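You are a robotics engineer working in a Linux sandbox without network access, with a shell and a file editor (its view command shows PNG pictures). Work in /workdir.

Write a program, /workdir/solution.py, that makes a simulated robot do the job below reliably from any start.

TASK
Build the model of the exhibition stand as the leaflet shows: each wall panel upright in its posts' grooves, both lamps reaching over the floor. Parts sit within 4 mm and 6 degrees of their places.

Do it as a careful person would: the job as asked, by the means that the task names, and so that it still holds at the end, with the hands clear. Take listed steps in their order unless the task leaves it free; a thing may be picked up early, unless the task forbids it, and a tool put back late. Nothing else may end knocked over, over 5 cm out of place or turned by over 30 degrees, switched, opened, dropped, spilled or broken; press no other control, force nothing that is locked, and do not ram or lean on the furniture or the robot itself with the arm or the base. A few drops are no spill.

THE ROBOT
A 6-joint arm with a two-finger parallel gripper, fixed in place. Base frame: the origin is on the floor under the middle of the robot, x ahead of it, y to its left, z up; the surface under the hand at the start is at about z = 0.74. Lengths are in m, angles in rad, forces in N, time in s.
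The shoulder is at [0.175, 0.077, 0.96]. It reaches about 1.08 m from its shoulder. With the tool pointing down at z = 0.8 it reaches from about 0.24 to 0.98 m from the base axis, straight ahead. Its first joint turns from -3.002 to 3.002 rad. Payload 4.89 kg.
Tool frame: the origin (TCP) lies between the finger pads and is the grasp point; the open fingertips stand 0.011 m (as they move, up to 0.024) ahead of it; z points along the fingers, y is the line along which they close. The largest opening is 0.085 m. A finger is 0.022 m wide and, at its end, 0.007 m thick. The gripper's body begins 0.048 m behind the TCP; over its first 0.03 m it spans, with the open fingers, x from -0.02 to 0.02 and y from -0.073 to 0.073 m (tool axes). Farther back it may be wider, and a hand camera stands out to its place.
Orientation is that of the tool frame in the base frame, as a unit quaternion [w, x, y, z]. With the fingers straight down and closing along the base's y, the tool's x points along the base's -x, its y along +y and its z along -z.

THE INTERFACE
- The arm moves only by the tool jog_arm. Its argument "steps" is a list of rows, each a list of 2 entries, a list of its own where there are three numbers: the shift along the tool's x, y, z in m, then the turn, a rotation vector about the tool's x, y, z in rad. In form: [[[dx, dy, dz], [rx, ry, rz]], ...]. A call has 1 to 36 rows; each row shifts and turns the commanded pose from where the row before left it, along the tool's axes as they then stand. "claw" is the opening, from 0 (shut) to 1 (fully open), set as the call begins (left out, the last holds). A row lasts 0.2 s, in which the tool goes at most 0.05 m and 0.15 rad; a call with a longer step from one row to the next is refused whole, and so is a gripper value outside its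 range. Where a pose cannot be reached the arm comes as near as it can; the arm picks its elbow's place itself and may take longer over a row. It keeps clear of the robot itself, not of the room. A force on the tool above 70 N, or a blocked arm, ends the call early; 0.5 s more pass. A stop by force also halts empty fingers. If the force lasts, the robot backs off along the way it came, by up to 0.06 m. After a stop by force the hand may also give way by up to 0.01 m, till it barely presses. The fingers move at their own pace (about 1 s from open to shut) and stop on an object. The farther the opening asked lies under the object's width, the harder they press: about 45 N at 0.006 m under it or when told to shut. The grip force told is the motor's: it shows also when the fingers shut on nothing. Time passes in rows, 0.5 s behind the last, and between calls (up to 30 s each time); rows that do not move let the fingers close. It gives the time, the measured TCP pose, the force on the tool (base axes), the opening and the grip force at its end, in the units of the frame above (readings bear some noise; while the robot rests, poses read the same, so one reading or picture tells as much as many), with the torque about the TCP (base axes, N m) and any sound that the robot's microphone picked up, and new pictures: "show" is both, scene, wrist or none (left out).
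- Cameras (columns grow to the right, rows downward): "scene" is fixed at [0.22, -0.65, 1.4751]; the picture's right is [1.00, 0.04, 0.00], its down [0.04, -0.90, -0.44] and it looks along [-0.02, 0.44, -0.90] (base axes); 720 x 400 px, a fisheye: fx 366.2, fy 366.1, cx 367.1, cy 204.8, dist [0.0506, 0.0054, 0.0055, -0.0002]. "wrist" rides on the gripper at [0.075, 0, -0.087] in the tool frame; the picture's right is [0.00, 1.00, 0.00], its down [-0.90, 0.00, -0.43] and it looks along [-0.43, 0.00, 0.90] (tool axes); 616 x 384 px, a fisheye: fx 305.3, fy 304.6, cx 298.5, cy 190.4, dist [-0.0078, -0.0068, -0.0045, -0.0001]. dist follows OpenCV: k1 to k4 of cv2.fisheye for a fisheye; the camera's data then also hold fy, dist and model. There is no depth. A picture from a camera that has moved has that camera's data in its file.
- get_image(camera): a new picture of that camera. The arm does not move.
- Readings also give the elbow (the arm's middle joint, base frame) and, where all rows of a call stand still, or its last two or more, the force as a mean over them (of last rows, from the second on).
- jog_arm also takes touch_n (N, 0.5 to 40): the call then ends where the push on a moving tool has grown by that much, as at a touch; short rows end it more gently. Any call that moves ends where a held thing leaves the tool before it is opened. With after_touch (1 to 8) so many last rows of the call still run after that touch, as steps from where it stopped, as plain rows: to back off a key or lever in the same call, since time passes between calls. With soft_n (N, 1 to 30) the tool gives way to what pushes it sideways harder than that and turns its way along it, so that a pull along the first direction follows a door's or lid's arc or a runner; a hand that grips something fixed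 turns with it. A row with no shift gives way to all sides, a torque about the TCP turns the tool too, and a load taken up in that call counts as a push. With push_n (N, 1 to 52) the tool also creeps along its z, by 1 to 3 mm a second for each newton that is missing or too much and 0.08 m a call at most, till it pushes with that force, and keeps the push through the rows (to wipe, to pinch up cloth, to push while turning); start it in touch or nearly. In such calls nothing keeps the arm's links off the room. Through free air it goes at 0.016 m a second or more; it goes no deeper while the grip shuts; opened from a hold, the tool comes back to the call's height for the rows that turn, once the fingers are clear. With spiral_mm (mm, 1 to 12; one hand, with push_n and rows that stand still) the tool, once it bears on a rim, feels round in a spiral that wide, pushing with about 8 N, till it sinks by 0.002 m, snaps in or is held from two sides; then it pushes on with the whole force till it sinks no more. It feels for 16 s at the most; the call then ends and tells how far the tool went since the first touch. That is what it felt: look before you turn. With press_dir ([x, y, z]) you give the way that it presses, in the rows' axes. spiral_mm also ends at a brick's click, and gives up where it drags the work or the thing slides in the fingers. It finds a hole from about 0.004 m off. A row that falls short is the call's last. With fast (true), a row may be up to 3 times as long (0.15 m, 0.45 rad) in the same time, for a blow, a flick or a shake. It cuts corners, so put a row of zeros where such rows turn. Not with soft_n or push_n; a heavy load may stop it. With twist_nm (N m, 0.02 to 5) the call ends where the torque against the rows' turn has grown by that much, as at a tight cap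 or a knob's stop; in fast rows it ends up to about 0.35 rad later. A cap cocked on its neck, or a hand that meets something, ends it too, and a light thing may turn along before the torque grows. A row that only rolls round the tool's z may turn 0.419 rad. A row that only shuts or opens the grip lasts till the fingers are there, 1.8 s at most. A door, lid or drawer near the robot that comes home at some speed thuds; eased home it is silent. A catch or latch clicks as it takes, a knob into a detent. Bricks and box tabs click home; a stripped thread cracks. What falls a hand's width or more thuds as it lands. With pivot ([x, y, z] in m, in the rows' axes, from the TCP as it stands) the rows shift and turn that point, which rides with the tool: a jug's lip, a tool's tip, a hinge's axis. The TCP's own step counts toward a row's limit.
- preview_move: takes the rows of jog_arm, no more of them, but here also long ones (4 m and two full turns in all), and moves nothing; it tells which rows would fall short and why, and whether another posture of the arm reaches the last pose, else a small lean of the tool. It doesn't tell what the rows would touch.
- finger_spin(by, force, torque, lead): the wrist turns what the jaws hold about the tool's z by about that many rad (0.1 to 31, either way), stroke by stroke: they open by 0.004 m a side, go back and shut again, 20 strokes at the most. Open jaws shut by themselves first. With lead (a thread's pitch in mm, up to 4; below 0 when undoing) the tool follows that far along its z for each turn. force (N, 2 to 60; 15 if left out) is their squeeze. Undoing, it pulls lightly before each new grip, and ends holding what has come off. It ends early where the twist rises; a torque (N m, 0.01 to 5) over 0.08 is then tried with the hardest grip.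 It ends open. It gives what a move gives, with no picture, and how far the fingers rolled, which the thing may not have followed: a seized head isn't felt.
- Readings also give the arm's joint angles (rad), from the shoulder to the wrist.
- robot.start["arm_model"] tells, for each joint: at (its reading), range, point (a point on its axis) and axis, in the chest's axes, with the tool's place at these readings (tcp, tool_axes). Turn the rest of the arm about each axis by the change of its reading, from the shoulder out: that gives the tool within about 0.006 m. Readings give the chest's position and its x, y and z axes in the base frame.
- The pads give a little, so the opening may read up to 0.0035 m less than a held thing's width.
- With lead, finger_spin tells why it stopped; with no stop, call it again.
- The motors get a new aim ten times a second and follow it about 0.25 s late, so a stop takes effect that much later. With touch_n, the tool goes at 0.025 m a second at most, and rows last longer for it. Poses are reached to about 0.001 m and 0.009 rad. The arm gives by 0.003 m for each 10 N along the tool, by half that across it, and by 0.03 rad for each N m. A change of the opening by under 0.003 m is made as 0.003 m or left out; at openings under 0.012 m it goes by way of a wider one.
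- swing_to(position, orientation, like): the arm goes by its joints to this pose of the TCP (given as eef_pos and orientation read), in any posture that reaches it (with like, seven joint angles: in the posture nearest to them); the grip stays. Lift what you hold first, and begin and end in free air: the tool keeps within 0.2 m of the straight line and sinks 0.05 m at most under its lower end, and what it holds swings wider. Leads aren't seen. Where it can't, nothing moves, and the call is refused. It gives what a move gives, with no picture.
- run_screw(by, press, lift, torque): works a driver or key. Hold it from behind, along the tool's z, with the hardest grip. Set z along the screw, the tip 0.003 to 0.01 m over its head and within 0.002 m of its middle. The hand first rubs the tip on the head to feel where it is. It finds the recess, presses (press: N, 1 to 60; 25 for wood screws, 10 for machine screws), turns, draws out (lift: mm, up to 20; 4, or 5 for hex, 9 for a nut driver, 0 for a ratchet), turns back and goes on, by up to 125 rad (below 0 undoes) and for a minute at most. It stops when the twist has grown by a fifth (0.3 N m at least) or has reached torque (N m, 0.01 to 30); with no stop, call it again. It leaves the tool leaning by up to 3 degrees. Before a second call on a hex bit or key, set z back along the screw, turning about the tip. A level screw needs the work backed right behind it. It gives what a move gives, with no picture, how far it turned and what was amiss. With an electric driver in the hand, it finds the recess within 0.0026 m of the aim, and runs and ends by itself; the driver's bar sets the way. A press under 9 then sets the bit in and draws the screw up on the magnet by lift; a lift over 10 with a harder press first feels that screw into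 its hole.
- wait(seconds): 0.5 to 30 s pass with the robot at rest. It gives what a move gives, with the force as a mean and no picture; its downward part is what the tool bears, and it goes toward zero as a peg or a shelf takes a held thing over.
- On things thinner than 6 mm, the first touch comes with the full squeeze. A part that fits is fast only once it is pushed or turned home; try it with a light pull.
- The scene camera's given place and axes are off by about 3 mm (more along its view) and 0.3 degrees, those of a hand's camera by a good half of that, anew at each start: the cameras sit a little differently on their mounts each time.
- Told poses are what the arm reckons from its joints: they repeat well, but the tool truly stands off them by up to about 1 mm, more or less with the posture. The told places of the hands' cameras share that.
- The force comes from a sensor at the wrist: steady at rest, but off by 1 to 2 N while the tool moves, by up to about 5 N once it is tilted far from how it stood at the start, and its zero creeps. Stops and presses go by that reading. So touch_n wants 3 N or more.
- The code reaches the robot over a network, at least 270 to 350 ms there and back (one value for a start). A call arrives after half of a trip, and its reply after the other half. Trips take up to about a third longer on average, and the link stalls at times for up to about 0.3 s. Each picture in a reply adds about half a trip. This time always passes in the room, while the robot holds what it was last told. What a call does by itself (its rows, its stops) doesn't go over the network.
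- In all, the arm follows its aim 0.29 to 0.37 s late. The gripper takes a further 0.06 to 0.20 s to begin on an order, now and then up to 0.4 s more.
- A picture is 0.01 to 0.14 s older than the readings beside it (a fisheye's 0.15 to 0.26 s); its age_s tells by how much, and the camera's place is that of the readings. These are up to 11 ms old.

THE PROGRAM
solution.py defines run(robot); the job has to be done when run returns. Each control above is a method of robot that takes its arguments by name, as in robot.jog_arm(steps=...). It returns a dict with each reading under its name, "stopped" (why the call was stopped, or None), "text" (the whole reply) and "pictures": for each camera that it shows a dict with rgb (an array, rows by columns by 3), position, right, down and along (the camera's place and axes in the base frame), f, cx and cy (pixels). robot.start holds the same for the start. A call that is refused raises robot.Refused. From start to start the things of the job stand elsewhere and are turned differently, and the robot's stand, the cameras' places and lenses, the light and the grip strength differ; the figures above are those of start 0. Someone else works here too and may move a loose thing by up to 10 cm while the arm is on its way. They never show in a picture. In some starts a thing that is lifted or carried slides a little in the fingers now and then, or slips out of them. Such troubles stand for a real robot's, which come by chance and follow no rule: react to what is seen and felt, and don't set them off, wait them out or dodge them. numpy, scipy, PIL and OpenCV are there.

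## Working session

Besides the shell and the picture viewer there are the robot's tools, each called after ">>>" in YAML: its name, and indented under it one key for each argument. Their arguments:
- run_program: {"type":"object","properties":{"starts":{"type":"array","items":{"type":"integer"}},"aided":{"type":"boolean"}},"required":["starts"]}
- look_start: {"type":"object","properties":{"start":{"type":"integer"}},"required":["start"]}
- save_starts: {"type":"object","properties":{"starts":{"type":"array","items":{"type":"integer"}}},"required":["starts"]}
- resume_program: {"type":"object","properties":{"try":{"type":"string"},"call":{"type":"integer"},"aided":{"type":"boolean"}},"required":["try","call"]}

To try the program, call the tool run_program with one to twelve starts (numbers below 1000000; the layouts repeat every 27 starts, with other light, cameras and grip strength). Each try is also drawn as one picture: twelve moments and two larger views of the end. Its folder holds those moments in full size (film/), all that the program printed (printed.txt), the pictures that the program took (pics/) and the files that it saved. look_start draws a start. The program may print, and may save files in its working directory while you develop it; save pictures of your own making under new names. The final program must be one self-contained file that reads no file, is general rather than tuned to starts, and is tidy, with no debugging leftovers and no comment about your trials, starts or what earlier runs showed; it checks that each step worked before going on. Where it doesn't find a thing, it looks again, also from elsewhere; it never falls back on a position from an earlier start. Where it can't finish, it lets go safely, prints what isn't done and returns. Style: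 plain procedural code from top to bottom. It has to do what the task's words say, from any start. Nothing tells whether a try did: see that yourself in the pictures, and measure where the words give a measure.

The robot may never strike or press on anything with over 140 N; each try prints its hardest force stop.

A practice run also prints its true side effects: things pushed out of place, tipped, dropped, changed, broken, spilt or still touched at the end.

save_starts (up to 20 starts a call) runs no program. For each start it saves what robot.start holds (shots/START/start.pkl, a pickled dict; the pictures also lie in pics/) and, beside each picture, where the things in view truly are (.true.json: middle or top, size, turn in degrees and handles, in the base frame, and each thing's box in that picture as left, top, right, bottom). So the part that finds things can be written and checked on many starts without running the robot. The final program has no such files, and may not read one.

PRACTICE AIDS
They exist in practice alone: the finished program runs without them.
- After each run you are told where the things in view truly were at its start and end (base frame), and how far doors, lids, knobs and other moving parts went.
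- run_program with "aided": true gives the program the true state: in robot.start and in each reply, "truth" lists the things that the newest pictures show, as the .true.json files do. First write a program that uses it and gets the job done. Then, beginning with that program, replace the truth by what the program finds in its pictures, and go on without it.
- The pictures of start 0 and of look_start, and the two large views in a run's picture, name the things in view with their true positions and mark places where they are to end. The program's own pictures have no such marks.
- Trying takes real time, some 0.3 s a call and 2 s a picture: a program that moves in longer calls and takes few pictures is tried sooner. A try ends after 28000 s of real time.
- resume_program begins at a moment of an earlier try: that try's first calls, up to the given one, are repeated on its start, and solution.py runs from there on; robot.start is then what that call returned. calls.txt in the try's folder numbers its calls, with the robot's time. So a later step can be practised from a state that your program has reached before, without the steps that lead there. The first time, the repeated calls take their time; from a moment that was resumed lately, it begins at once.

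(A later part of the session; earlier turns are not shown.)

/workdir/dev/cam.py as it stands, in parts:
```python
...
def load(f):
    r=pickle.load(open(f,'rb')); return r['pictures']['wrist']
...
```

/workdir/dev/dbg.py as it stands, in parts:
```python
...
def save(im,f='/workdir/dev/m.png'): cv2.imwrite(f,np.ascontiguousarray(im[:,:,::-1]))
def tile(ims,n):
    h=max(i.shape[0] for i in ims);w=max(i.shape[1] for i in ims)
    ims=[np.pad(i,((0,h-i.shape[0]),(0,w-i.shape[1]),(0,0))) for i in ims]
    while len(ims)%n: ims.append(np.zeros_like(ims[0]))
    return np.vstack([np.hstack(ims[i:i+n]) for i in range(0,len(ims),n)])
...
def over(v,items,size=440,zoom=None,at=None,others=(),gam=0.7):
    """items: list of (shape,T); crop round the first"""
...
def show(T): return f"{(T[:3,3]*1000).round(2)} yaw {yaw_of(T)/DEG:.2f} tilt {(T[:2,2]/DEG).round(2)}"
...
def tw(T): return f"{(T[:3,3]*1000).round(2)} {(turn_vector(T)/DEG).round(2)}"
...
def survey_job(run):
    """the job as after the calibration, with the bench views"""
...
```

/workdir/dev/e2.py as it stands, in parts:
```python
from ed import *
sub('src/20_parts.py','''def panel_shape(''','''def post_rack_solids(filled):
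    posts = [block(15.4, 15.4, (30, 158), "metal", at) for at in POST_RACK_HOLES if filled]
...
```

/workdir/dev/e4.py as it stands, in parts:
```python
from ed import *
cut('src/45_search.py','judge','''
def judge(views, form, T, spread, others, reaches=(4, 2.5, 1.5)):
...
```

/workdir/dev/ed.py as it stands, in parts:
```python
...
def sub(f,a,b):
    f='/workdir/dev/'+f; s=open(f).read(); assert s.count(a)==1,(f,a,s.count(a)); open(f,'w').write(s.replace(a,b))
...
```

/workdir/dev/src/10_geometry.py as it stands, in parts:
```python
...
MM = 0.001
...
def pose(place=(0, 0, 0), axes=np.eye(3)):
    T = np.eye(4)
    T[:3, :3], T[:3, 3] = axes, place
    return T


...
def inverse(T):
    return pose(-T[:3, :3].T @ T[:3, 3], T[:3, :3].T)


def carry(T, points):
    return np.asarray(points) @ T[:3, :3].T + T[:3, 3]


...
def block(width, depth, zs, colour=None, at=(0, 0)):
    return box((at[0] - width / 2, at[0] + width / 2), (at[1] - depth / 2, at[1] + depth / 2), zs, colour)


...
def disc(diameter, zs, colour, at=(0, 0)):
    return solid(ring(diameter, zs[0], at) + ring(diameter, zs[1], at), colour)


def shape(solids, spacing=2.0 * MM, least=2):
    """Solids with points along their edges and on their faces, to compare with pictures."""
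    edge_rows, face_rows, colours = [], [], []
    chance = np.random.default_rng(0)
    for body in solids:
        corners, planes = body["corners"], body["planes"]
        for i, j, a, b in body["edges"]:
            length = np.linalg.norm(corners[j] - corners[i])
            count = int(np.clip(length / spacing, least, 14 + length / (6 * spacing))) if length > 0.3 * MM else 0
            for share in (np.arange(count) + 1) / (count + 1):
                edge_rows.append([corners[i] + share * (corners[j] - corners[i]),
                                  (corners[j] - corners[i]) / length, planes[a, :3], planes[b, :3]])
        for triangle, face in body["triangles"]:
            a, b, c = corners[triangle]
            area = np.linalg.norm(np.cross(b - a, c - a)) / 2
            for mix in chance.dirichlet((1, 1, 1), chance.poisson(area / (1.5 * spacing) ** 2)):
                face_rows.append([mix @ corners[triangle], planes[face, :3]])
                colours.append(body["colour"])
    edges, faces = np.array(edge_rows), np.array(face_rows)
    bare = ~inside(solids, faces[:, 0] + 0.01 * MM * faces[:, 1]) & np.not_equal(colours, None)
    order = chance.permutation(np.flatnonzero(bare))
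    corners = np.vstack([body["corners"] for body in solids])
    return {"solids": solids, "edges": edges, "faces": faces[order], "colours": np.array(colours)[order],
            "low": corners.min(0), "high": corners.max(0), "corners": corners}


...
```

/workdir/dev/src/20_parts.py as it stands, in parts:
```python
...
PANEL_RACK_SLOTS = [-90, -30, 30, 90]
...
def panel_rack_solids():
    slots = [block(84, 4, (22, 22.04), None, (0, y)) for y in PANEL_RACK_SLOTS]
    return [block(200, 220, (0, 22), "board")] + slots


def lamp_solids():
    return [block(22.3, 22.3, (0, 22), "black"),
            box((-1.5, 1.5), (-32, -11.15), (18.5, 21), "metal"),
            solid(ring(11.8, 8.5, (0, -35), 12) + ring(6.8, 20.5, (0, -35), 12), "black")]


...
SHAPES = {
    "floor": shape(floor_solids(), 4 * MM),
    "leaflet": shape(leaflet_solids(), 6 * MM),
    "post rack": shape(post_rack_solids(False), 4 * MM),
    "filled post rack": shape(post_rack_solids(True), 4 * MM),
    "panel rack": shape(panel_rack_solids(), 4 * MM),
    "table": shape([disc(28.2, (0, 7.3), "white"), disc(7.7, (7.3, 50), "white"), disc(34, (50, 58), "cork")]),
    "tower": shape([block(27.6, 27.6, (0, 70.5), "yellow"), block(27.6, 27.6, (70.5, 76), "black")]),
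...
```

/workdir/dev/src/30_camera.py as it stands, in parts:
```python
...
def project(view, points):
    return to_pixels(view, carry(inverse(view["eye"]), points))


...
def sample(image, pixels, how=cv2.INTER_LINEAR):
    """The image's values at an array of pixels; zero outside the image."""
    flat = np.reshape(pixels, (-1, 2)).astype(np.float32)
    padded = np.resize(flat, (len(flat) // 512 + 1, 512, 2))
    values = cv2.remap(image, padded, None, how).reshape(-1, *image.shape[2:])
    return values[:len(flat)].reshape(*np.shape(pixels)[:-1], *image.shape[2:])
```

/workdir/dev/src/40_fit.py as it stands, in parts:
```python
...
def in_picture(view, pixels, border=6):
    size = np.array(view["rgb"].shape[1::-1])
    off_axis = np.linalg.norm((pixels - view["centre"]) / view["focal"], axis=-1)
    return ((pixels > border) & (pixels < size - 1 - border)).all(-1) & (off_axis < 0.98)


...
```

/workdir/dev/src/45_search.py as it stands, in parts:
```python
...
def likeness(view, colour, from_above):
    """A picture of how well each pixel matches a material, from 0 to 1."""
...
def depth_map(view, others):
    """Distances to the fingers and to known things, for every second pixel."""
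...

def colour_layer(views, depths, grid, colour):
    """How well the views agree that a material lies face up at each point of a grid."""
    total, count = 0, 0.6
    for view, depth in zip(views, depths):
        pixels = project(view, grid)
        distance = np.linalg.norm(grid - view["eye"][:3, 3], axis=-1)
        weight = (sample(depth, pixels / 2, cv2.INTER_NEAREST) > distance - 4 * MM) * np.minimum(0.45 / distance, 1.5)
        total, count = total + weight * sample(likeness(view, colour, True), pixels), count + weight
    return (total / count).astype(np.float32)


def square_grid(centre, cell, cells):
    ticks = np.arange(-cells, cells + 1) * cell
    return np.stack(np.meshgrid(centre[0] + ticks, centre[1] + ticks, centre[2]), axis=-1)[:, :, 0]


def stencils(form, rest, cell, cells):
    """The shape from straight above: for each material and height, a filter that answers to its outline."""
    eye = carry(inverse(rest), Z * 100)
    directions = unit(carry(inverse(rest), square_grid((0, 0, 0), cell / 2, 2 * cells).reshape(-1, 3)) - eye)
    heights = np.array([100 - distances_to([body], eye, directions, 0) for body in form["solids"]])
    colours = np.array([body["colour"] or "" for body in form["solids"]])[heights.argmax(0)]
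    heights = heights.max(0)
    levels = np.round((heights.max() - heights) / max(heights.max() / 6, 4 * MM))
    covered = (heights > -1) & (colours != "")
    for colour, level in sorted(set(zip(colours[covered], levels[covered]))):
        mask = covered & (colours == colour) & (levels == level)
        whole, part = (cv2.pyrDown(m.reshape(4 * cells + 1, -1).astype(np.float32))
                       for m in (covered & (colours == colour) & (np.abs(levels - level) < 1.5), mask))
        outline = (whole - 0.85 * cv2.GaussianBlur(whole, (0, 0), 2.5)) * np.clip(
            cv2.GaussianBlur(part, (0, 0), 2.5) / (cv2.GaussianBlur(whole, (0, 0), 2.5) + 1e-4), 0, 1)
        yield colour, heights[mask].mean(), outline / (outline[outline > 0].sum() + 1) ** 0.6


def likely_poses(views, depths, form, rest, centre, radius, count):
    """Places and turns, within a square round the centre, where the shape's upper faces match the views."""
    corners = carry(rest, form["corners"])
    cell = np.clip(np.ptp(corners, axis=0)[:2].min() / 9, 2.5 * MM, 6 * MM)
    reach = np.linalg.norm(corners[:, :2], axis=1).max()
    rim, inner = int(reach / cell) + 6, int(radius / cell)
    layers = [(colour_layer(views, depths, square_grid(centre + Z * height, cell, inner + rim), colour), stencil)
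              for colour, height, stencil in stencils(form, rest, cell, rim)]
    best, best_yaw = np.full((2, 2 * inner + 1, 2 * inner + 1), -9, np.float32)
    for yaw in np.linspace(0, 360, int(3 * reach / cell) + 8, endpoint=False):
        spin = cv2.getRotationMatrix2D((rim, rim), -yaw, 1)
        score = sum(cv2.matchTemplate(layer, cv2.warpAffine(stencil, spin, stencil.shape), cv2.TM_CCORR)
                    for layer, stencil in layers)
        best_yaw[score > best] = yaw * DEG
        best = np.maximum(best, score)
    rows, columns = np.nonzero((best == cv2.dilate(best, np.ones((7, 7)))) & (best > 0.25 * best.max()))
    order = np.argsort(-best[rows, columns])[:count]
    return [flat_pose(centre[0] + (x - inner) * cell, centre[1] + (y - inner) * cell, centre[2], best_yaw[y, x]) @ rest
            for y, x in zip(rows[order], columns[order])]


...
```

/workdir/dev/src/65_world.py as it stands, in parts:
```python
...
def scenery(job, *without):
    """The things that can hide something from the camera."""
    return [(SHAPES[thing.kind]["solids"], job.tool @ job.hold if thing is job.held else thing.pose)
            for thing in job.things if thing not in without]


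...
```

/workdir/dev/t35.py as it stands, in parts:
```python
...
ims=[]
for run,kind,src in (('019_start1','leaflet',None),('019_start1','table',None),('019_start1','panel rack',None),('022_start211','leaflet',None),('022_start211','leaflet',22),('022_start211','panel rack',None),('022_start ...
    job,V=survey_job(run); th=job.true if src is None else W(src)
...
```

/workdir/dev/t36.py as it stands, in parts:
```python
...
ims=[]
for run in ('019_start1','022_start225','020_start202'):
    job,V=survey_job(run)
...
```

```bash
cd /workdir/dev; cat src/85_handle.py; cat x_log.py x_run1.py dbg.py t34.py t14.py
```

```text
# ---------------------------------------------------------------- taking a part

def claw_for(opening):
    return float(np.clip(opening / FULL_OPENING, 0, 1))


def feel(job, goal, force, step, **options):
    """Goes straight to the goal and stops at a touch.  Tells whether it arrived."""
    return jog(job, line(job.aim, goal, step), touch_n=force, **options)


def approach(job, part, grasp):
    """Brings the open fingers before the part and makes sure that it is still there."""
    for least in (SURE, 0.35):
        view = snap(job, way_to(job, backed_off(part.pose @ grasp.taking), grasp.opening), claw=claw_for(grasp.opening))
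        agreement, T = confirm(job, part, [view])
        if agreement > least:
            part.pose = T
            return
        was = part.pose
        find_again(job, part)
        if np.abs(carry(was, SHAPES[part.kind]["corners"]).mean(0)
                  - carry(part.pose, SHAPES[part.kind]["corners"]).mean(0)).max() > 3 * MM:
            break
        part.pose = was
    raise Trouble(f"the {part.kind} was not where it had been")


def take(job, plan):
    """Grasps the plan's part and lifts it out."""
    part, grasp = plan.part, plan.grasp
    approach(job, part, grasp)
    target = part.pose @ grasp.taking
    glide(job, line(job.aim, backed_off(target, BACK_OFF - 0.005)))
    if not feel(job, target, 5, 4 * MM):
        glide(job, line(job.aim, backed_off(target), 0.01))
        raise Trouble(f"the fingers met something on their way to the {part.kind}")
    settle_aim(job)
    jog(job, [job.aim], claw=0)
    if abs(job.width - grasp.width) > min(2.5 * MM, grasp.width / 2):
        jog(job, [job.aim], claw=claw_for(grasp.opening))
        glide(job, line(job.aim, backed_off(target), 0.01))
        raise Trouble(f"the fingers did not get the {part.kind}")
    offset = inverse(target) @ job.tool
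    job.held, job.grasp = part, grasp
    job.hold = inverse(grasp.tool @ pose(offset[:3, 3] * (1, 0, 1)) @ turn(turn_vector(offset) * Y))
    shift, part.seat = way_out(job, part), None
    glide(job, line(job.aim, moved(job.aim, shift), 0.008))


# ---------------------------------------------------------------- measuring a held part and its seat

def likeliest_slide(view, form, T, pinch):
    """The shift and turn between the pads that lays most of a held shape's edges on edges of the picture."""
    points, leverage, _, _ = edge_offsets(view, visible_edges(view, form, T, []), T, 1)
    telling = 1 - (unit(leverage) @ pinch[:3, 1]) ** 2
    chosen = np.argsort(-telling * np.random.default_rng(0).uniform(0.5, 1, len(points)))[:60]
    points, normals = carry(inverse(pinch), points[chosen]), unit(leverage[chosen])
    across = unit(project(view, carry(pinch, points) + 1e-5 * normals) - project(view, carry(pinch, points)))
    shifts = np.array(list(itertools.product(np.arange(-8, 8.1, 0.8), [0], np.arange(-4, 12.1, 0.8)))) * MM
    found = []
    for angle in np.arange(-12, 12.1, 0.4) * DEG:
        pixels = project(view, carry(pinch, carry(turn(Y * angle), points) + shifts[:, None]))
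        slope = sum(sample(image, pixels) * across[:, k, None] for k, image in enumerate(slopes(view)))
        merit = np.minimum(np.linalg.norm(slope, axis=2) / 10, 1) @ unit(telling[chosen] + 0.1) ** 2
        merit -= 0.025 * np.linalg.norm(shifts, axis=1) / MM + 0.012 * abs(angle) / DEG
        found.append((merit.max(), np.r_[shifts[merit.argmax()], Y * angle]))
    return twisted(pinch, max(found, key=lambda pair: pair[0])[1]) @ T


def measure_hold(job, view):
    """Measures how the held part sits between the fingers; gives the share of its edges that agree."""
    form, pinch = SHAPES[job.held.kind], job.tool @ pose(Z * (fingertip_ahead(job.width) - 0.008))
    T = fit([view], form, job.tool @ job.hold, (0.3, 0.6, 0.3, 0.2, 0.1, 0.2), frame=pinch)[0]
    T = likeliest_slide(view, form, T, pinch)
    T, agreement, _ = fit([view], form, T, (1, 0.3, 1, 0.1, 0.7, 0.1), frame=pinch, reaches=(2.5, 1.5, 1.5))
    job.hold = inverse(job.tool) @ T
    return agreement


def measure_floor(job, view, place):
    """Sets the floor's pose right for the neighbourhood of a seat; False if the picture does not bear it out."""
    set_floor(job, job.floor.pose)
    floor, agreement, _ = fit([view], SHAPES["floor"], job.floor.pose, (2, 2, 1, 0.1, 0.1, 0.5),
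                              scenery(job, job.floor), pose((job.floor.pose @ place)[:3, 3]), (8, 4, 2.5, 1.5))
    if agreement > 0.5:
        job.floor.pose = floor
        settle_parts(job)
    return agreement > 0.5


def measure_seat(job, view, kind, place):
    """Where a seat lies in this picture, going by the tops of the posts that are to bear the part."""
    goal, top = job.floor.pose @ place, SHAPES["post"]["high"] * Z
    shifts = []
    for post in job.things:
        if post.kind == "post" and post.seat is not None and place[2, 3] > (FLOOR_TOP - 1) * MM:
            along, across, _ = np.abs((inverse(place) @ post.seat)[:3, 3])
            if along < SHAPES[kind]["high"][0] + 8 * MM and across < 8 * MM:
                T = fit([view], SHAPES["post"], post.pose, (0.6, 0.6, 0.3, 0.2, 0.2, 1), scenery(job, post),
                        post.pose @ pose(top), (2.5, 1.5))[0]
                shifts.append(carry(T, top) - carry(post.pose, top))
    return moved(goal, np.mean(shifts or [Z], axis=0) * (1, 1, 0))


# ---------------------------------------------------------------- putting a part in

def steer(job, wanted):
    """Brings the held part's underside to the wanted pose.  The arm moves by whole millimetres and
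    half degrees, so a slight lean has to make up the fractions."""
    leans = list(itertools.product((0, -1, 1), (0, -1, 1), [0])) if PARTS[job.held.kind].end == 0 else [(0, 0, 0)]
    glide(job, line(job.aim, wanted @ inverse(job.hold), 0.008))
    expected = job.tool
    for _ in range(3):
        part = job.tool @ job.hold
        twist = turn_vector(wanted @ inverse(part)) / (0.5 * DEG)
        options = []
        for lean in leans:
            step = turned_about(job.tool[:3, 3], (twist.round() + lean) * 0.5 * DEG)
            miss = (wanted - step @ part)[:3, 3] / MM
            options.append((np.linalg.norm((miss - miss.round())[:2]) + 0.06 * np.abs(lean).sum(),
                            moved(step, miss.round() * MM)))
        left, step = min(options, key=lambda pair: pair[0])
        if np.linalg.norm((wanted - part)[:2, 3]) / MM < max(left + 0.15, 0.3) and abs(twist[2]) < 0.7:
            break
        aim = step @ between(expected, job.tool, 0.5) @ inverse(expected) @ job.aim
        expected = step @ job.tool
        jog(job, [aim])


def height_over(job, goal):
    """How far the held part's underside lies over the goal, at its lowest and at its highest."""
    corners = SHAPES[job.held.kind]["corners"]
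    heights = carry(job.tool @ job.hold, corners[corners[:, 2] < MM])[:, 2] - goal[2, 3]
    return heights.min(), heights.max()


def poke(job, goal, depth):
    """Lowers the held part straight down; True if it comes to sit at the goal.  A panel that catches on
    a post turns between the fingers before that can be felt, so its entry is checked in a picture."""
    def lower_to(height, force, step):
        return feel(job, moved(job.aim, Z * (height - height_over(job, goal)[1])), force, step)

    if depth > 0.015 and not lower_to(depth - 4 * MM, 4, MM):
        return False
    if job.held.kind in PANELS:
        measure_hold(job, snap(job))
        if height_over(job, goal)[1] > depth - 2 * MM:
            return False
    if depth > 0.015:
        lower_to(4 * MM, 7, 3 * MM)
    lower_to(-3 * MM, 5 if depth < 0.008 else 8, MM)
    return np.mean(height_over(job, goal)) < 2.5 * MM


def try_to_seat(job, goal, depth, attempt):
    """One try at the goal, aimed a little differently each time.  After a miss the part is lifted clear again."""
    dither = np.r_[job.chance.normal(0, min(0.12 * attempt, 0.7) * MM, 2), 0]
    glide(job, line(job.aim, moved(goal, Z * (depth + HOVER)) @ inverse(job.hold), 0.008))
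    steer(job, moved(goal, Z * (depth + 3 * MM) + dither))
    if poke(job, goal, depth):
        return True
    rise = depth + HOVER + 0.02 * PARTS[job.held.kind].end - height_over(job, goal)[0]
    glide(job, line(job.aim, moved(job.aim, Z * rise), 0.008))
    return False


def sighting_pose(job, goal, depth):
    """A tool pose just over the goal, and if there is room, so far aside that the part leaves it in view."""
    over = moved(goal, Z * depth) @ inverse(job.hold)
    boxes, obstacles = laden_boxes(job.width, job.held.kind, job.hold), obstacles_but(job, job.held)
    aside = job.chance.choice((-1, 1)) * job.chance.uniform(0.015, 0.02) * (depth > 0.008)
    for side, height in ((aside, 0.02), (-aside, 0.02), (aside, HOVER), (-aside, HOVER), (0, 0.02), (0, HOVER)):
        T = moved(over, Z * height + side * over[:3, 1])
        if room(job, [T, moved(over, Z * height)], boxes, obstacles).min() > 4 * MM:
            break
    return T


def put_in(job, place):
    """Carries the held part to its seat and works it in."""
    part = job.held
    depth = PARTS[part.kind].depth
    for attempt in range(14):
        sight = sighting_pose(job, job.floor.pose @ place, depth)
        if apart(job.aim, sight)[0] > 0.05:
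            above = lifts(job, sight, laden_boxes(job.width, part.kind, job.hold), obstacles_but(job, part))
            glide(job, way_to(job, above[min(1, len(above) - 1)]))
        feel(job, sight, 5, 4 * MM)
        view = snap(job)
        measure_hold(job, view)
        if not measure_floor(job, view, place):
            find_again(job, job.floor)
            continue
        goal = measure_seat(job, view, part.kind, place)
        if try_to_seat(job, goal, depth, attempt):
            return
    raise Trouble(f"the {part.kind} does not go in")


def let_go(job):
    """Opens the fingers a little and draws them off the part; gives a picture of it."""
    part, job.held = job.held, None
    part.pose = job.tool @ job.hold
    jog(job, [job.aim], claw=claw_for(job.grasp.opening))
    return snap(job, line(job.aim, backed_off(job.aim), 0.01))


def set_down(job, goal):
    """Stands the held part on the bench, or back in its rack, and lets go."""
    part, depth = job.held, depth_in_rack(job, goal)
    glide(job, way_to(job, moved(goal, Z * (depth + 0.02)) @ inverse(job.hold)))
    for attempt in range(8):
        measure_hold(job, snap(job))
        if try_to_seat(job, goal, depth, attempt):
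            break
    else:
        feel(job, moved(job.aim, -Z * 0.03), 4, 2 * MM)
    let_go(job)
    part.pose = goal


def is_seated(job, part, views):
    """Whether the pictures show a part on its seat."""
    agreement, T = confirm(job, part, views)
    distance, angle = apart(T, part.pose)
    return agreement > SURE and distance < 3 * MM and angle < 4 * DEG


def build_in(job, kind, place):
    """Takes a part of this kind, puts it on its seat and checks it."""
    parts = [thing for thing in job.things if thing.kind == kind and thing.seat is None]
    if not parts:
        raise Trouble(f"no {kind} has been found")
    plan = choose_plan(job, parts, job.floor.pose @ place, PARTS[kind].depth)
    if plan is None:
        raise Trouble(f"there is no way to bring the {kind} to its place")
    part = plan.part
    take(job, plan)
    put_in(job, place @ plan.spin)
    view = let_go(job)
    part.seat = place @ plan.spin
    measure_floor(job, view, part.seat)
    if not is_seated(job, part, [view]):
        find_again(job, part)
    if part.seat is None:
        raise Trouble(f"the {kind} did not stay in its place")


# ======== dev logging
import pickle, time, os, copy
np.set_printoptions(suppress=True, linewidth=220, precision=2)
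DEV = SimpleNamespace(job=None, n=0, calls=0, t0=time.time(), fits=[], quiet=0)
def show(T): return f"{(T[:3,3]*1000).round(1)} yaw {yaw_of(T)/DEG:.1f} tilt {(T[:2,2]/DEG).round(1)}"
def tw(T): return f"{(T[:3,3]*1000).round(2)} {(turn_vector(T)/DEG).round(2)}"
def P(*a): print(f"[{DEV.calls}]", *a, file=open('log.txt', 'a'))
def kind_of(form): return next((k for k, f in SHAPES.items() if f is form), '?')
class Counting:
    def __init__(s, r): s._r = r
    def __getattr__(s, k):
        v = getattr(s._r, k)
        if k in ('jog_arm', 'preview_move', 'wait', 'get_image'):
            def f(**kw):
                DEV.calls += 1
                r = v(**kw)
                if k == 'jog_arm':
                    print(DEV.calls, len(kw['steps']), {a: b for a, b in kw.items() if a != 'steps'}, r['eef_pos'], r['contact_force'], r['ft_torque'], r['grip_width'], (r['stopped'] or '')[:60], file=open('jogs.txt', 'a'))
                if k == 'jog_arm' and r['stopped'] and 'as much as was asked' not in r['stopped']: P('   STOPPED', r['stopped'], r['contact_force'], r['grip_width'])
                if k == 'jog_arm':
                    for l in r['text'].split('\n'):
                        if 'sound' in l or 'heard' in l or 'thud' in l: P('   SOUND', l)
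                return r
            return f
        return v
def wrap(name, after=None, before=None):
    f = globals()[name]
    def g(*a, **k):
        b = before(*a, **k) if before else None
        try: r = f(*a, **k)
        except Trouble as e:
            if name in ('build_in', 'survey', 'way_to'): P('  TROUBLE in', name, e)
            raise
        if after: after(r, b, *a, **k)
        return r
    globals()[name] = g
def dump_view(v, job):
    d = {k: x for k, x in v.items() if k not in ('slopes', 'tones', 'rgb', 'truth')}
    d['png'] = cv2.imencode('.png', v['rgb'])[1]
    d['things'] = [(t.kind, t.pose.copy(), t is job.held) for t in job.things]; d['hold'] = getattr(job, 'hold', None); d['calls'] = DEV.calls
    d['truth'] = job.reply.get('truth'); d['reply'] = {k: x for k, x in job.reply.items() if k not in ('pictures', 'truth')}; d['cam'] = camera_pose(job.reply['pictures']['wrist'])
    os.makedirs('v', exist_ok=True); pickle.dump(d, open(f'v/{DEV.calls:04d}.pkl', 'wb'))
wrap('snap', lambda r, b, job, *a, **k: dump_view(r, job))
wrap('best_in', lambda r, b, job, views, kind, *a, **k: P('  best', kind, round(r[0], 2), show(r[1]) if r[1] is not None else ''))
wrap('calibrate', lambda r, b, *a: P('  calibrate', len(a[0]), show(r[0]), tw(r[1])))
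def checkpoint(job):
    d = {k: v for k, v in vars(job).items() if k not in ('robot', 'bench_views', 'reply', 'grasp')}
    d['things'] = [(t.kind, t.pose, t.seat) for t in job.things]; d['floor'] = job.things.index(job.floor); d['held'] = None; d.pop('grasp', None)
    os.makedirs('c', exist_ok=True); pickle.dump(d, open(f'c/{DEV.calls:04d}.pkl', 'wb'))
def restore(robot, f):
    d = pickle.load(open(f, 'rb')); job = SimpleNamespace(**d); job.robot = robot
    job.things = [Thing(*t) for t in d['things']]; job.floor = job.things[d['floor']]; job.reply = robot.start
    DEV.calls = int(f[-8:-4]); return job
wrap('build_in', None, lambda job, kind, *a: (checkpoint(job), P('=====', kind, round(time.time() - DEV.t0), 's'))[0])
wrap('choose_plan', lambda r, b, job, *a: P('  plan', r and (round(float(r.cost), 1), tw(r.grasp.tool), round(r.grasp.opening, 3))))
wrap('way_to')
wrap('confirm', lambda r, b, job, thing, views, *a: P('  confirm', thing.kind, len(views), round(r[0], 2), tw(inverse(thing.pose) @ r[1])))
wrap('take', lambda r, b, job, plan: P('  took', round(job.width * 1e3, 1), tw(job.grasp.tool @ job.hold)))
wrap('measure_hold', lambda r, b, job, view: P('  hold', np.round(r, 2), tw(job.hold @ inverse(b))), lambda job, view: job.hold)
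wrap('measure_floor', lambda r, b, job, view, place: P('  floor', r, round(DEV.agree, 2), tw(inverse(b) @ job.floor.pose @ place)), lambda job, view, place: job.floor.pose @ place)
wrap('measure_seat', lambda r, b, job, view, kind, place: place[2, 3] > 0.027 and P('  seat', tw(inverse(job.floor.pose @ place) @ r)))
wrap('steer', lambda r, b, job, wanted: P('  steer', DEV.calls - b, tw(inverse(wanted) @ job.tool @ job.hold)), lambda *a: DEV.calls)
wrap('poke', lambda r, b, job, goal, depth: P('  POKE', job.held.kind, r, tw(inverse(goal) @ job.tool @ job.hold), job.reply['contact_force']))
def _fit(r, b, *a, **k): DEV.agree = r[1]
wrap('fit', _fit)

def run(robot):
    robot = Counting(robot)
    job = begin(robot)
    survey(job)
    DEV.job = job
    try:
      for step in STEPS:
        for kind, place in sorted(step, key=lambda pair: -bearing_of(job, (job.floor.pose @ pair[1])[:3, 3])[0]):
            for attempt in range(3):
                try:
                    build_in(job, kind, place)
                    break
                except Trouble as e:
                    if job.held:
                        r = robot.jog_arm(steps=[[[0,0,0],[0,0,0]]] * 5, show='both'); P(r['text']); P('truth', r.get('truth'))
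                        if r['grip_width'] < job.grasp.width / 2:
                            P('SLIPPED', job.held.kind, 'from', show(job.held.pose), 'at', show(job.tool @ job.hold))
                            job.things.remove(job.held); job.held = None
                            look_at(job, job.tool[:3, 3] * (1, 1, 0) + Z * job.level, 0.35, 3); look_over_bench(job)
                            raise
                        set_down(job, job.held.pose)
            else:
                raise Trouble('gave up')
      snap(job, way_to(job, moved(job.aim, Z*0.1)))
      end = 'ALL DONE'
    except Trouble as e:
      end = f'FAILED {kind} {e}'
    for k in range(30): print()
    P(end, round(time.time() - DEV.t0))
import numpy as np, cv2, pickle, glob, sys
np.set_printoptions(suppress=True,linewidth=180,precision=4)
for f in sorted(glob.glob('/workdir/dev/src/*.py')): exec(compile(open(f).read(),f,'exec'))
def save(im,f='/workdir/dev/m.png'): cv2.imwrite(f,np.ascontiguousarray(im[:,:,::-1]))
def tile(ims,n):
    h=max(i.shape[0] for i in ims);w=max(i.shape[1] for i in ims)
    ims=[np.pad(i,((0,h-i.shape[0]),(0,w-i.shape[1]),(0,0))) for i in ims]
    while len(ims)%n: ims.append(np.zeros_like(ims[0]))
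    return np.vstack([np.hstack(ims[i:i+n]) for i in range(0,len(ims),n)])
def surveys():
    for f in sorted(glob.glob('/workdir/runs/01[12]_*/survey.pkl')):
        V,th,arm,m=pickle.load(open(f,'rb'))
        yield int(f.split('start')[1].split('/')[0]),V,{k:list(v.values()) for k,v in th.items()},arm,m
def TP(t): return flat_pose(t['centre'][0],t['centre'][1],t['foot_top_z'][0],t['yaw']*DEG)
def ortho(v,F,z,w=1.3,h=0.9,res=0.002,img=None):
    xs=np.arange(-w/2,w/2,res); ys=np.arange(h/2,-h/2,-res)
    P=np.stack([*np.meshgrid(xs,ys),np.zeros((len(ys),len(xs)))],-1); P=carry(F,P); P[...,2]=z
    return sample(v['rgb'] if img is None else img,project(v,P))
def over(v,items,size=440,zoom=None,at=None,others=(),gam=0.7):
    """items: list of (shape,T); crop round the first"""
    ps=[project(v,carry(T,visible_edges(v,f,T,others)[:,0])) for f,T in items]
    p=ps[0]
    if len(p)==0 and at is None: return np.zeros((size,size,3),np.uint8)
    if at is not None: mid=project(v,carry(items[0][1],np.array(at)*MM)); z=zoom
    else: mid=(p.min(0)+p.max(0))/2; z=zoom or size/((p.max(0)-p.min(0)).max()+12)
    M=np.array([[z,0,size/2-z*mid[0]],[0,z,size/2-z*mid[1]]])
    im=cv2.warpAffine(v['rgb'],M,(size,size),flags=cv2.INTER_CUBIC)
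    im=(255*(im/255)**gam).astype(np.uint8)
    for k,p in enumerate(ps):
        for q in p@M[:,:2].T+M[:,2]: cv2.circle(im,(int(round(q[0])),int(round(q[1]))),1 if z>2.5 else 0,[(255,0,0),(0,255,0),(0,0,255)][k%3],-1)
    return im
def oldview(f,opening=0.085):
    r=pickle.load(open(f'/workdir/runs/{f}.pkl','rb')); c=r['pictures']['wrist']
    st=pickle.load(open('/workdir/shots/0/start.pkl','rb')); T0=pose(st['eef_pos'],Rotation.from_matrix(np.transpose(st['arm_model']['tool_axes'])).as_matrix())
    told=inverse(T0)@camera_pose(st['pictures']['wrist']); x=np.load('/workdir/dev/cal0.npy')
    C=camera_pose(c)
    return dict(rgb=c['rgb'],tool=C@inverse(told),eye=C@pose(x[4:7])@turn(x[7:10]),opening=opening,focal=np.array([c['f'],c['fy']]),centre=np.array([c['cx'],c['cy']]),lens=np.r_[c['dist'][::-1],1.0])
def show(T): return f"{(T[:3,3]*1000).round(2)} yaw {yaw_of(T)/DEG:.2f} tilt {(T[:2,2]/DEG).round(2)}"
KIND={'model floor':'floor','grooved post':'post','white wall panel':'white panel','orange wall panel':'orange panel','teal wall panel':'teal panel','purple wall panel':'purple panel','model counter':'counter','model plinth':'plinth','model tower':'tower','model table':'table','fascia beam':'beam','model lamp':'lamp'}
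def truths(th):
    out=[]
    for k,ts in th.items():
        for t in ts:
            T=TP(t)
            if k=='model lamp': T=T@pose((0,.0148,0))
            if 'panel' in k: T=T@pose((0,0,.06))@turn(X*0.035*0)@pose((0,0,-.06))
            out.append((KIND[k],T))
    return out
def rv(run,n):
    f=glob.glob(f'/workdir/runs/{run}*/v/{n:04d}.pkl')[0]; v=pickle.load(open(f,'rb')); v['rgb']=cv2.imdecode(v['png'],1); return v
def items(v,held_first=True):
    it=[(k,v['tool']@v['hold']) for k,T,h in v['things'] if h]+[(k,T) for k,T,h in v['things'] if not h]
    return it
def overall(v,z=2,it=None,crop=None,gam=0.8,step=1):
    it=items(v) if it is None else it
    im=cv2.resize(v['rgb'],None,fx=z,fy=z,interpolation=cv2.INTER_CUBIC); im=(255*(im/255)**gam).astype(np.uint8)
    for i,(k,T) in enumerate(it):
        e=visible_edges(v,SHAPES[k],T,[(SHAPES[a]['solids'],U) for a,U in it if U is not T])
        for q in ((project(v,carry(T,e[::step,0]))+0.5)*z-0.5): cv2.circle(im,(int(round(q[0])),int(round(q[1]))),1 if z>2 else 0,(255,0,0) if i==0 else (0,0,255),-1)
    if crop: im=im[crop[1]*z:crop[3]*z,crop[0]*z:crop[2]*z]
    return im
def tw(T): return f"{(T[:3,3]*1000).round(2)} {(turn_vector(T)/DEG).round(2)}"
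def scat(x,y,size=260,lim=None,grid=1.0):
    x,y=np.asarray(x),np.asarray(y); lim=lim or max(np.abs(x).max(),np.abs(y).max(),0.5)*1.05
    im=np.full((size,size,3),255,np.uint8); f=lambda a,b:(int((a/lim+1)*size/2),int((1-b/lim)*size/2))
    for g in np.arange(-int(lim/grid),int(lim/grid)+1)*grid:
        c=(120,120,120) if abs(g)<1e-9 else (220,220,220); cv2.line(im,f(g,-lim),f(g,lim),c); cv2.line(im,f(-lim,g),f(lim,g),c)
    for i,(a,b) in enumerate(zip(x,y)): cv2.circle(im,f(a,b),2,(int(255*i/len(x)),0,255-int(255*i/len(x))),-1)
    cv2.rectangle(im,(0,0),(size-1,size-1),(0,0,0)); return im
def closeups(pat):
    for f in sorted(glob.glob(f'/workdir/runs/{pat}/v/*.pkl')):
        v=pickle.load(open(f,'rb'))
        if any(h for k,T,h in v['things']) or v['opening']>0.083: continue
        best=None
        for k,T,h in v['things']:
            if k in PARTS:
                p=carry(inverse(T),carry(v['tool'],Z*0.06)); F=SHAPES[k]
                d=np.linalg.norm(p-np.clip(p,F['low'],F['high']))
                if best is None or d<best[0]: best=(d,k,T)
        if best and best[0]<0.012:
            v['rgb']=cv2.imdecode(v['png'],1); v['name']=f.split('/')[-3]+':'+f[-8:-4]
            yield v,best[1],best[2],[(SHAPES[k]['solids'],T) for k,T,h in v['things'] if T is not best[2]]
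def face_tones(v,form,T,others):
    faces,colours=form['faces'][:1500],form['colours'][:1500]
    points,normals=carry(T,faces[:,0]),faces[:,1]@T[:3,:3].T
    kinds=np.char.add(colours.astype(str),np.where(normals[:,2]>0.4,' top',' side'))
    sight,pixels=points-v['eye'][:3,3],project(v,points)
    shown=in_picture(v,pixels)&((unit(sight)*normals).sum(1)<-0.25)
    shown&=first_hits(v,unit(sight),[(form['solids'],T),*others])>np.linalg.norm(sight,axis=1)
    t=tones(sample(v['rgb'],pixels)*v['gain'])
    return {k:(int((shown&(kinds==k)).sum()),np.median(t[shown&(kinds==k)],0)-tones(np.multiply(PALETTE[k.split()[0]],1 if k.endswith('top') else SHADE))) for k in sorted(set(kinds[shown]))}
def load_job(run,n=None):
    f=sorted(glob.glob(f'/workdir/runs/{run}*/c/*.pkl'))[0] if n is None else glob.glob(f'/workdir/runs/{run}*/c/{n:04d}.pkl')[0]
    d=pickle.load(open(f,'rb')); job=SimpleNamespace(**d); job.things=[Thing(*t) for t in d['things']]; job.floor=job.things[d['floor']]; return job
def survey_job(run):
    """the job as after the calibration, with the bench views"""
    import os
    cache=f'/workdir/dev/cache/{run}.pkl'
    if not os.path.exists(cache):
        fs=sorted(glob.glob(f'/workdir/runs/{run}*/v/*.pkl')); V=[]
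        cs=sorted(glob.glob(f'/workdir/runs/{run}*/c/*.pkl'))
        for f in fs:
            v=pickle.load(open(f,'rb'))
            if not v['things']: continue
            if len(v['things'])>1: things=v['things']; break
            V.append(v)
        for v in V: v['rgb']=cv2.imdecode(v['png'],1)
        floor,_=calibrate(V,V[-1]['things'][0][1])
        if cs: job=load_job(run); things=[(t.kind,t.pose) for t in job.things]; arm=job.arm
        else: things=[t[:2] for t in things]; arm=load_job('022_start218').arm
        for v in V: v.pop('slopes',0); v.pop('rgb')
        os.makedirs('/workdir/dev/cache',exist_ok=True); pickle.dump((V[:8],floor,things,arm),open(cache,'wb'))
    V,floor,things,arm=pickle.load(open(cache,'rb'))
    for v in V: v['rgb']=cv2.imdecode(v['png'],1)
    job=SimpleNamespace(arm=arm,level=floor[2,3],held=None,floor=Thing('floor',floor),true=[Thing(*t) for t in things],chance=np.random.default_rng(0))
    job.things=[job.floor]; set_floor(job,floor); job.gain=np.median([bench_gain(v['rgb']) for v in V],axis=0)
    for v in V: v['gain']=job.gain
    return job,V
RUNS=[r.split('/')[-1] for r in sorted(glob.glob('/workdir/runs/019_*')+glob.glob('/workdir/runs/020_*')+glob.glob('/workdir/runs/022_*'))]
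from dbg import *
import dbg,time
K=float(sys.argv[1]); runs=RUNS[int(sys.argv[2])::int(sys.argv[3])]
last=[]
_b=dbg.best_in
def b(*a,**k):
    r=_b(*a,**k); last.append(r[0]); return r
dbg.best_in=b
for run in runs:
    job,V=survey_job(run); t=time.time()
    if K!=1:
        k=K*job.gain.mean()
        for v in V: v['rgb']=np.clip(v['rgb']*k,0,255).astype(np.uint8)
        job.gain=np.median([bench_gain(v['rgb']) for v in V],axis=0)
        for v in V: v['gain']=job.gain
    o=[]
    for kind in ["leaflet", "post rack", "panel rack"] + LOOSE:
        ok=note(job,V,kind,.3); s=f'{kind[:5]} {last[-1]:.2f}'
        if ok:
            T=[t_ for t_ in job.things if t_.kind==kind][-1].pose; d=[np.linalg.norm((T-u.pose)[:2,3]) for u in job.true if u.kind==kind]
            if not d or min(d)>.005: s+='?'
        else: s+='!!'
        o.append(s)
    print(run[-3:],*o,round(time.time()-t),flush=True)
    if K==1: pickle.dump(([(t_.kind,t_.pose) for t_ in job.things],job.arm,job.level,job.gain),open(f'cache/world_{int(run.split("start")[1])%27}.pkl','wb'))
from lay import *
import time
def world(s):
    st,th=layout(s)
    job=SimpleNamespace(arm=arm_sizes(st),level=0.74,held=None,things=[])
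    job.aim=upright_tool((0.5,0,1.15),0)
    L=truths(th)
    for k,T in L: job.things.append(Thing(k,T))
    job.floor=[t for t in job.things if t.kind=='floor'][0]
    P=[T for k,T in L if k=='post']
    c=np.mean([T[:3,3] for T in P],0); B=flat_pose(c[0],c[1],0.74,yaw_of(P[0]))
    job.things+=[Thing('post rack',B),Thing('panel rack',B@pose((-.5755,-.0645,0)))]
    Fb=inverse(B)@job.floor.pose
    if s not in (4,22,24): job.things.append(Thing('leaflet',B@pose((-.28,max(.16,Fb[1,3]+.17),0))))
    job.aim=upright_tool(polar(job,0.5,bearing_of(job,job.floor.pose[:3,3])[1],1.15),bearing_of(job,job.floor.pose[:3,3])[1])
    return job,len(P)
import dbg
dbg.robot_allows=lambda *a:True
if __name__=='__main__':
  for s in (map(int,sys.argv[1:]) if len(sys.argv)>1 else range(27)):
    job,n=world(s); t=time.time(); o=[]
    for step in STEPS:
        for kind,S in sorted(step,key=lambda p:-bearing_of(job,(job.floor.pose@p[1])[:3,3])[0]):
            parts=[t_ for t_ in job.things if t_.kind==kind and t_.seat is None]
            if not parts: o.append(kind[:3]+'?'); continue
            p=choose_plan(job,parts,job.floor.pose@S,PARTS[kind].depth)
            part=p.part if p else parts[0]
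            o.append(kind[:3]+(f'{p.cost:.1f}' if p else '-NONE'))
            part.seat=S; part.pose=job.floor.pose@S
    print(s,n,' '.join(o),round(time.time()-t),flush=True)
```

```bash
cd /workdir/dev; cat ed.py build.py; cat > e1.py <<'EOF'
from ed import *
f='src/10_geometry.py'
sub(f,'''def shape(solids, spacing=2.0 * MM, least=2):
    """Solids with points along their edges and on their faces, to compare with pictures."""''','''def shape(solids, spacing=2.0 * MM, least=2, underneath=()):
    """Solids with points along their edges and on their faces, to compare with pictures.
    Solids named as underneath are hidden from straight above, but show in slanted views."""''')
sub(f,'''"low": corners.min(0), "high": corners.max(0), "corners": corners}''','''"low": corners.min(0), "high": corners.max(0), "corners": corners,
            "tiers": [solids] + [[solids[k]] for k in underneath]}''')
f='src/20_parts.py'
sub(f,'''disc(34, (50, 58), "cork")]),''','''disc(34, (50, 58), "cork")],
                   underneath=[0]),''')
f='src/45_search.py'
sub(f,'def stencils(form, rest, cell, cells):\n    """The shape from','def stencils(solids, rest, cell, cells):\n    """Solids from')
sub(f,'for body in form["solids"]])\n    colours = np.array([body["colour"] or "" for body in form["solids"]])','for body in solids])\n    colours = np.array([body["colour"] or "" for body in solids])')
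sub(f,'for colour, height, stencil in stencils(form, rest, cell, rim)]','for tier in form["tiers"] for colour, height, stencil in stencils(tier, rest, cell, rim)]')
EOF
python3 e1.py
cat > t37.py <<'EOF'
from dbg import *
ims=[]
for run in ['019_start1','022_start225']:
    job,V=survey_job(run)
    T=[t.pose for t in job.true if t.kind=='panel rack'][0]
    depths=[depth_map(v,scenery(job)) for v in V]
    g=square_grid(T[:3,3]+Z*.022,.002,110)
    L=colour_layer(V,depths,g,'board'); ims.append(np.repeat((L*255).astype(np.uint8)[...,None],3,2))
    for v in V:
        p=project(v,T[:3,3])
        if in_picture(v,p,30): ims.append(sample(v['rgb'],project(v,g)))
        if len(ims)%5==0: break
    while len(ims)%5: ims.append(ims[-1]*0)
    G=likely_poses(V,depths,SHAPES['panel rack'],np.eye(4),job.floor.pose[:3,3],.65,40)
    print([tw(inverse(T)@U) for U in G[:4]])
save(tile(ims,5))
EOF
OMP_NUM_THREADS=1 python3 t37.py
```

```text
import re
def sub(f,a,b):
    f='/workdir/dev/'+f; s=open(f).read(); assert s.count(a)==1,(f,a,s.count(a)); open(f,'w').write(s.replace(a,b))
def cut(f,name,new):
    f='/workdir/dev/'+f; s=open(f).read(); m=re.search(r'^def '+name+r'\(.*?(?=^\n\n(def |# ---|@|class |[A-Z_]+ =)|\Z)',s,re.S|re.M); assert m,name
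    open(f,'w').write(s[:m.start()]+new.lstrip('\n')+s[m.end():] if new else s[:m.start()]+s[m.end()+2:])
#!/usr/bin/env python3
"""build.py [extra.py ...]: concatenates src/*.py (and dev extras) into solution.py"""
import glob,sys
parts=sorted(glob.glob('/workdir/dev/src/*.py'))+sys.argv[1:]
open('/workdir/solution.py','w').write(''.join(open(f).read() for f in parts))
['[-200.97    8.08   -1.42] [-0.14 -0.14 88.89]', '[ -18.56 -123.48   -0.83] [  0.15  -0.14 -95.5 ]', '[-141.59  -93.76   -1.22] [   0.24   -0.06 -152.57]', '[-196.74  -55.57   -1.4 ] [  0.14  -0.15 -86.72]']
['[-2.02 -3.03 -0.3 ] [   0.06    0.07 -179.03]', '[ -2.09 -36.97  -0.32] [   0.06    0.07 -179.03]', '[137.96 -16.06  -0.21] [ 0.01 -0.07 88.78]', '[592.12  72.05   0.16] [ -0.    -0.07 101.95]']
```

View /workdir/dev/m.png

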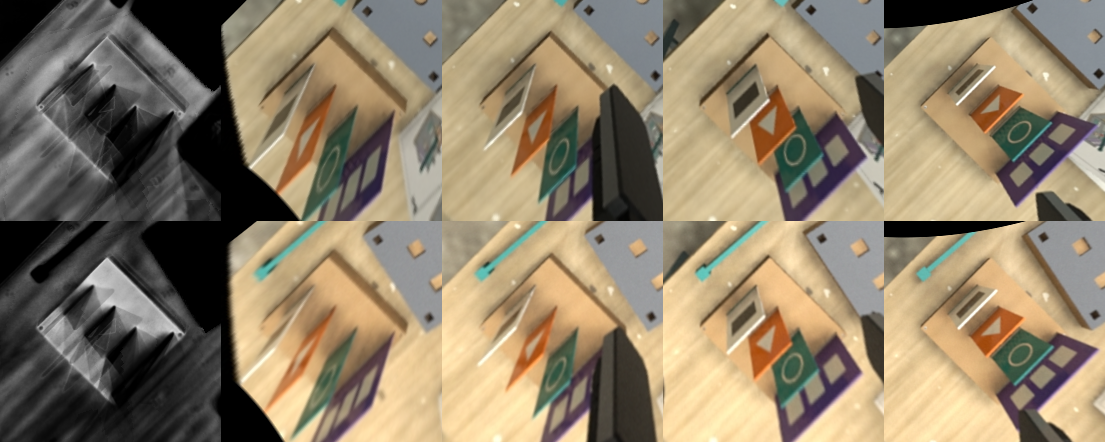

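```bash
cd /workdir/dev; cat > e1.py <<'EOF'
from ed import *
f='src/10_geometry.py'
sub(f,'''least=2, underneath=()):''','''least=2, hints=()):''')
sub(f,'''    Solids named as underneath are hidden from straight above, but show in slanted views."""''','''    Hints are further groups of solids that show in slanted views, by their tops or by their sides."""''')
sub(f,'''"corners": corners,
            "tiers": [solids] + [[solids[k]] for k in underneath]}''','''"corners": corners, "hints": [(solids, True), *hints]}''')
f='src/20_parts.py'
sub(f,'''    "table": shape([disc(28.2, (0, 7.3), "white"), disc(7.7, (7.3, 50), "white"), disc(34, (50, 58), "cork")],
                   underneath=[0]),''','''    "table": shape(table_solids(), hints=[(table_solids()[:1], True)]),''')
sub(f,'''"panel rack": shape(panel_rack_solids(), 4 * MM),''','''"panel rack": shape(panel_rack_solids(), 4 * MM, hints=racked_panel_hints()),''')
sub(f,'''def lamp_solids():''','''def racked_panel_hints():
    return [([block(83, 9, (22, 100), colour, (0, y)) for y in PANEL_RACK_SLOTS], False)
            for colour in ("jade", "orange", "purple")]


def table_solids():
    return [disc(28.2, (0, 7.3), "white"), disc(7.7, (7.3, 50), "white"), disc(34, (50, 58), "cork")]


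def lamp_solids():''')
f='src/45_search.py'
sub(f,'''def colour_layer(views, depths, grid, colour):
    """How well the views agree that a material lies face up at each point of a grid."""''','''def colour_layer(views, depths, grid, colour, from_above):
    """How well the views agree that a material lies at each point of a grid."""''')
sub(f,'likeness(view, colour, True), pixels), count + weight','likeness(view, colour, from_above), pixels), count + weight')
sub(f,'''    layers = [(colour_layer(views, depths, square_grid(centre + Z * height, cell, inner + rim), colour), stencil)
              for tier in form["tiers"] for colour, height, stencil in stencils(tier, rest, cell, rim)]''','''    layers = [(colour_layer(views, depths, square_grid(centre + Z * height, cell, inner + rim), colour, top), stencil)
              for solids, top in form["hints"] for colour, height, stencil in stencils(solids, rest, cell, rim)]''')
EOF
python3 e1.py; sed -i "s/L=colour_layer(V,depths,g,'board')/L=colour_layer(V,depths,g,'board',True)/" t37.py
export OMP_NUM_THREADS=1; python3 t37.py; (timeout 560 python3 t34.py 1 0 2 > o1.txt &  timeout 560 python3 t34.py 1 1 2 > o2.txt; wait); cat o1.txt o2.txt
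```

```text
['[ -22.8  -110.75   -0.84] [ -0.28  -0.02 172.31]', '[-200.97    8.08   -1.42] [-0.14 -0.14 88.89]', '[-14.31 -51.36  -0.82] [ -0.28  -0.01 176.7 ]', '[  66.29 -115.01   -0.56] [-0.   -0.18  1.09]']
['[-2.    5.46 -0.29] [   0.06    0.07 -179.03]', '[  2.13 -49.71  -0.33] [ 0.05 -0.04  0.97]', '[-1.87 64.85 -0.24] [ 0.05 -0.04  0.97]', '[65.98 47.74 -0.21] [  0.06  -0.02 -42.93]']
rt0 leafl 0.63 post  0.51 panel 0.41 beam 0.59 count 0.67 tower 0.65 table 0.62 plint 0.52 lamp 0.50 lamp 0.51 54
t10 leafl 0.57 post  0.55 panel 0.42 beam 0.61 count 0.69 tower 0.62 table 0.68 plint 0.55 lamp 0.52 lamp 0.53 39
201 leafl 0.68 post  0.49 panel 0.42 beam 0.60 count 0.65 tower 0.56 table 0.56 plint 0.50 lamp 0.53 lamp 0.54 37
203 leafl 0.62 post  0.47 panel 0.38 beam 0.56 count 0.62 tower 0.53 table 0.55 plint 0.47 lamp 0.48 lamp 0.51 56
205 leafl 0.54 post  0.47 panel 0.40 beam 0.54 count 0.61 tower 0.54 table 0.54 plint 0.39 lamp 0.51 lamp 0.51 41
208 leafl 0.61 post  0.45 panel 0.36 beam 0.64 count 0.59 tower 0.51 table 0.55 plint 0.36 lamp 0.51 lamp 0.54 38
206 leafl 0.63 post  0.43 panel 0.36 beam 0.52 count 0.60 tower 0.58 table 0.49 plint 0.38 lamp 0.47 lamp 0.48 56
211 leafl 0.62? post  0.52 panel 0.49? beam 0.59 count 0.62 tower 0.60 table 0.55 plint 0.59 lamp 0.61 lamp 0.61 32
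218 leafl 0.67 post  0.49 panel 0.41 beam 0.55 count 0.63 tower 0.61 table 0.56 plint 0.50 lamp 0.57 lamp 0.57 39
220 leafl 0.66 post  0.53 panel 0.42 beam 0.58 count 0.63 tower 0.58 table 0.56 plint 0.56 lamp 0.61 lamp 0.61 32
222 leafl 0.65 post  0.43 panel 0.35 beam 0.57 count 0.62 tower 0.45 table 0.50 plint 0.31 lamp 0.48 lamp 0.48 65
224 leafl 0.62 post  0.49 panel 0.39 beam 0.56 count 0.68 tower 0.60 table 0.60 plint 0.53 lamp 0.55 lamp 0.57 38
rt1 leafl 0.56 post  0.45 panel 0.36 beam 0.52 count 0.65 tower 0.61 table 0.54 plint 0.45 lamp 0.47 lamp 0.47 73
200 leafl 0.56 post  0.50? panel 0.43 beam 0.62 count 0.63 tower 0.67 table 0.64 plint 0.64 lamp 0.58 lamp 0.58 36
202 leafl 0.58 post  0.49 panel 0.41 beam 0.62 count 0.67 tower 0.61 table 0.60 plint 0.50 lamp 0.62 lamp 0.62 37
204 leafl 0.64 post  0.45 panel 0.38 beam 0.55 count 0.64 tower 0.57 table 0.57 plint 0.47 lamp 0.52 lamp 0.52 41
207 leafl 0.58 post  0.51 panel 0.41 beam 0.57 count 0.68 tower 0.60 table 0.54 plint 0.57 lamp 0.59 lamp 0.59 29
209 leafl 0.58 post  0.49 panel 0.40 beam 0.67 count 0.77 tower 0.63 table 0.56 plint 0.49 lamp 0.51 lamp 0.51 37
210 leafl 0.57 post  0.47 panel 0.39 beam 0.60 count 0.70 tower 0.51 table 0.61 plint 0.44 lamp 0.57 lamp 0.47 43
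212 leafl 0.59 post  0.52 panel 0.41 beam 0.59 count 0.65 tower 0.62 table 0.60 plint 0.47 lamp 0.59 lamp 0.60 33
219 leafl 0.63? post  0.45 panel 0.38 beam 0.58 count 0.55 tower 0.52 table 0.53 plint 0.44 lamp 0.49 lamp 0.49 57
221 leafl 0.60 post  0.46 panel 0.36 beam 0.55 count 0.65 tower 0.59 table 0.57 plint 0.46 lamp 0.54 lamp 0.54 41
223 leafl 0.61 post  0.48 panel 0.46 beam 0.51 count 0.65 tower 0.66 table 0.65 plint 0.56 lamp 0.61 lamp 0.61 34
225 leafl 0.57 post  0.46 panel 0.38 beam 0.56 count 0.55 tower 0.58 table 0.38? plint 0.45 lamp 0.49 lamp 0.50 63
```

```bash
cd /workdir/dev; cat > t37.py <<'EOF'
from dbg import *
ims=[]
job,V=survey_job('019_start1')
T=[t.pose for t in job.true if t.kind=='panel rack'][0]
depths=[depth_map(v,scenery(job)) for v in V]
for c in ('jade','orange','purple'):
    L=colour_layer(V,depths,square_grid(T[:3,3]+Z*.1,.002,110),c,False); ims.append(np.repeat((L*255).astype(np.uint8)[...,None],3,2))
    L=colour_layer(V,depths,square_grid(T[:3,3]+Z*.06,.002,110),c,False); ims.append(np.repeat((L*255).astype(np.uint8)[...,None],3,2))
for run,kind in (('022_start225','table'),('022_start211','panel rack'),('022_start211','leaflet')):
    job,V=survey_job(run)
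    W=pickle.load(open(f'cache/world_{int(run[-3:])%27}.pkl','rb'))[0]
    A=[T for k,T in W if k==kind][0]; B=[t.pose for t in job.true if t.kind==kind]
    print(kind,show(A),[show(b) for b in B])
    vs=sorted(V,key=lambda v:np.linalg.norm(project(v,carry(A,SHAPES[kind]['corners'].mean(0)))-v['centre']))[:2]
    for v in vs: ims.append(over(v,[(SHAPES[kind],A)]+[(SHAPES[kind],b) for b in B],221))
save(tile(ims,6))
EOF
export OMP_NUM_THREADS=1; python3 t37.py; grep -i table /workdir/runs/022_start225/*.txt | head -5 | cut -c1-300
```

```text
table [746.3  372.33 741.09] yaw 5.31 tilt [-0.04  0.02] []
panel rack [338.76 720.62 740.51] yaw -44.92 tilt [0.13 0.03] ['[346.56 712.96 740.68] yaw 135.01 tilt [0.09 0.01]']
leaflet [717.74 685.06 737.42] yaw -36.50 tilt [0.03 0.06] ['[119.01 632.89 738.75] yaw 134.88 tilt [-0.01  0.01]']
/workdir/runs/022_start225/log.txt:[20]   best table 0.12 [811.  835.4 740.1] yaw -2.3 tilt [-0.  0.]
/workdir/runs/022_start225/log.txt:[28]   best table 0.14 [811.2 837.8 740.2] yaw 0.8 tilt [-0.  0.]
/workdir/runs/022_start225/log.txt:[36]   best table 0.12 [640.  683.3 737.4] yaw 24.5 tilt [0. 0.]
/workdir/runs/022_start225/printed.txt:<run_path>.Trouble: the table is not to be seen
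```

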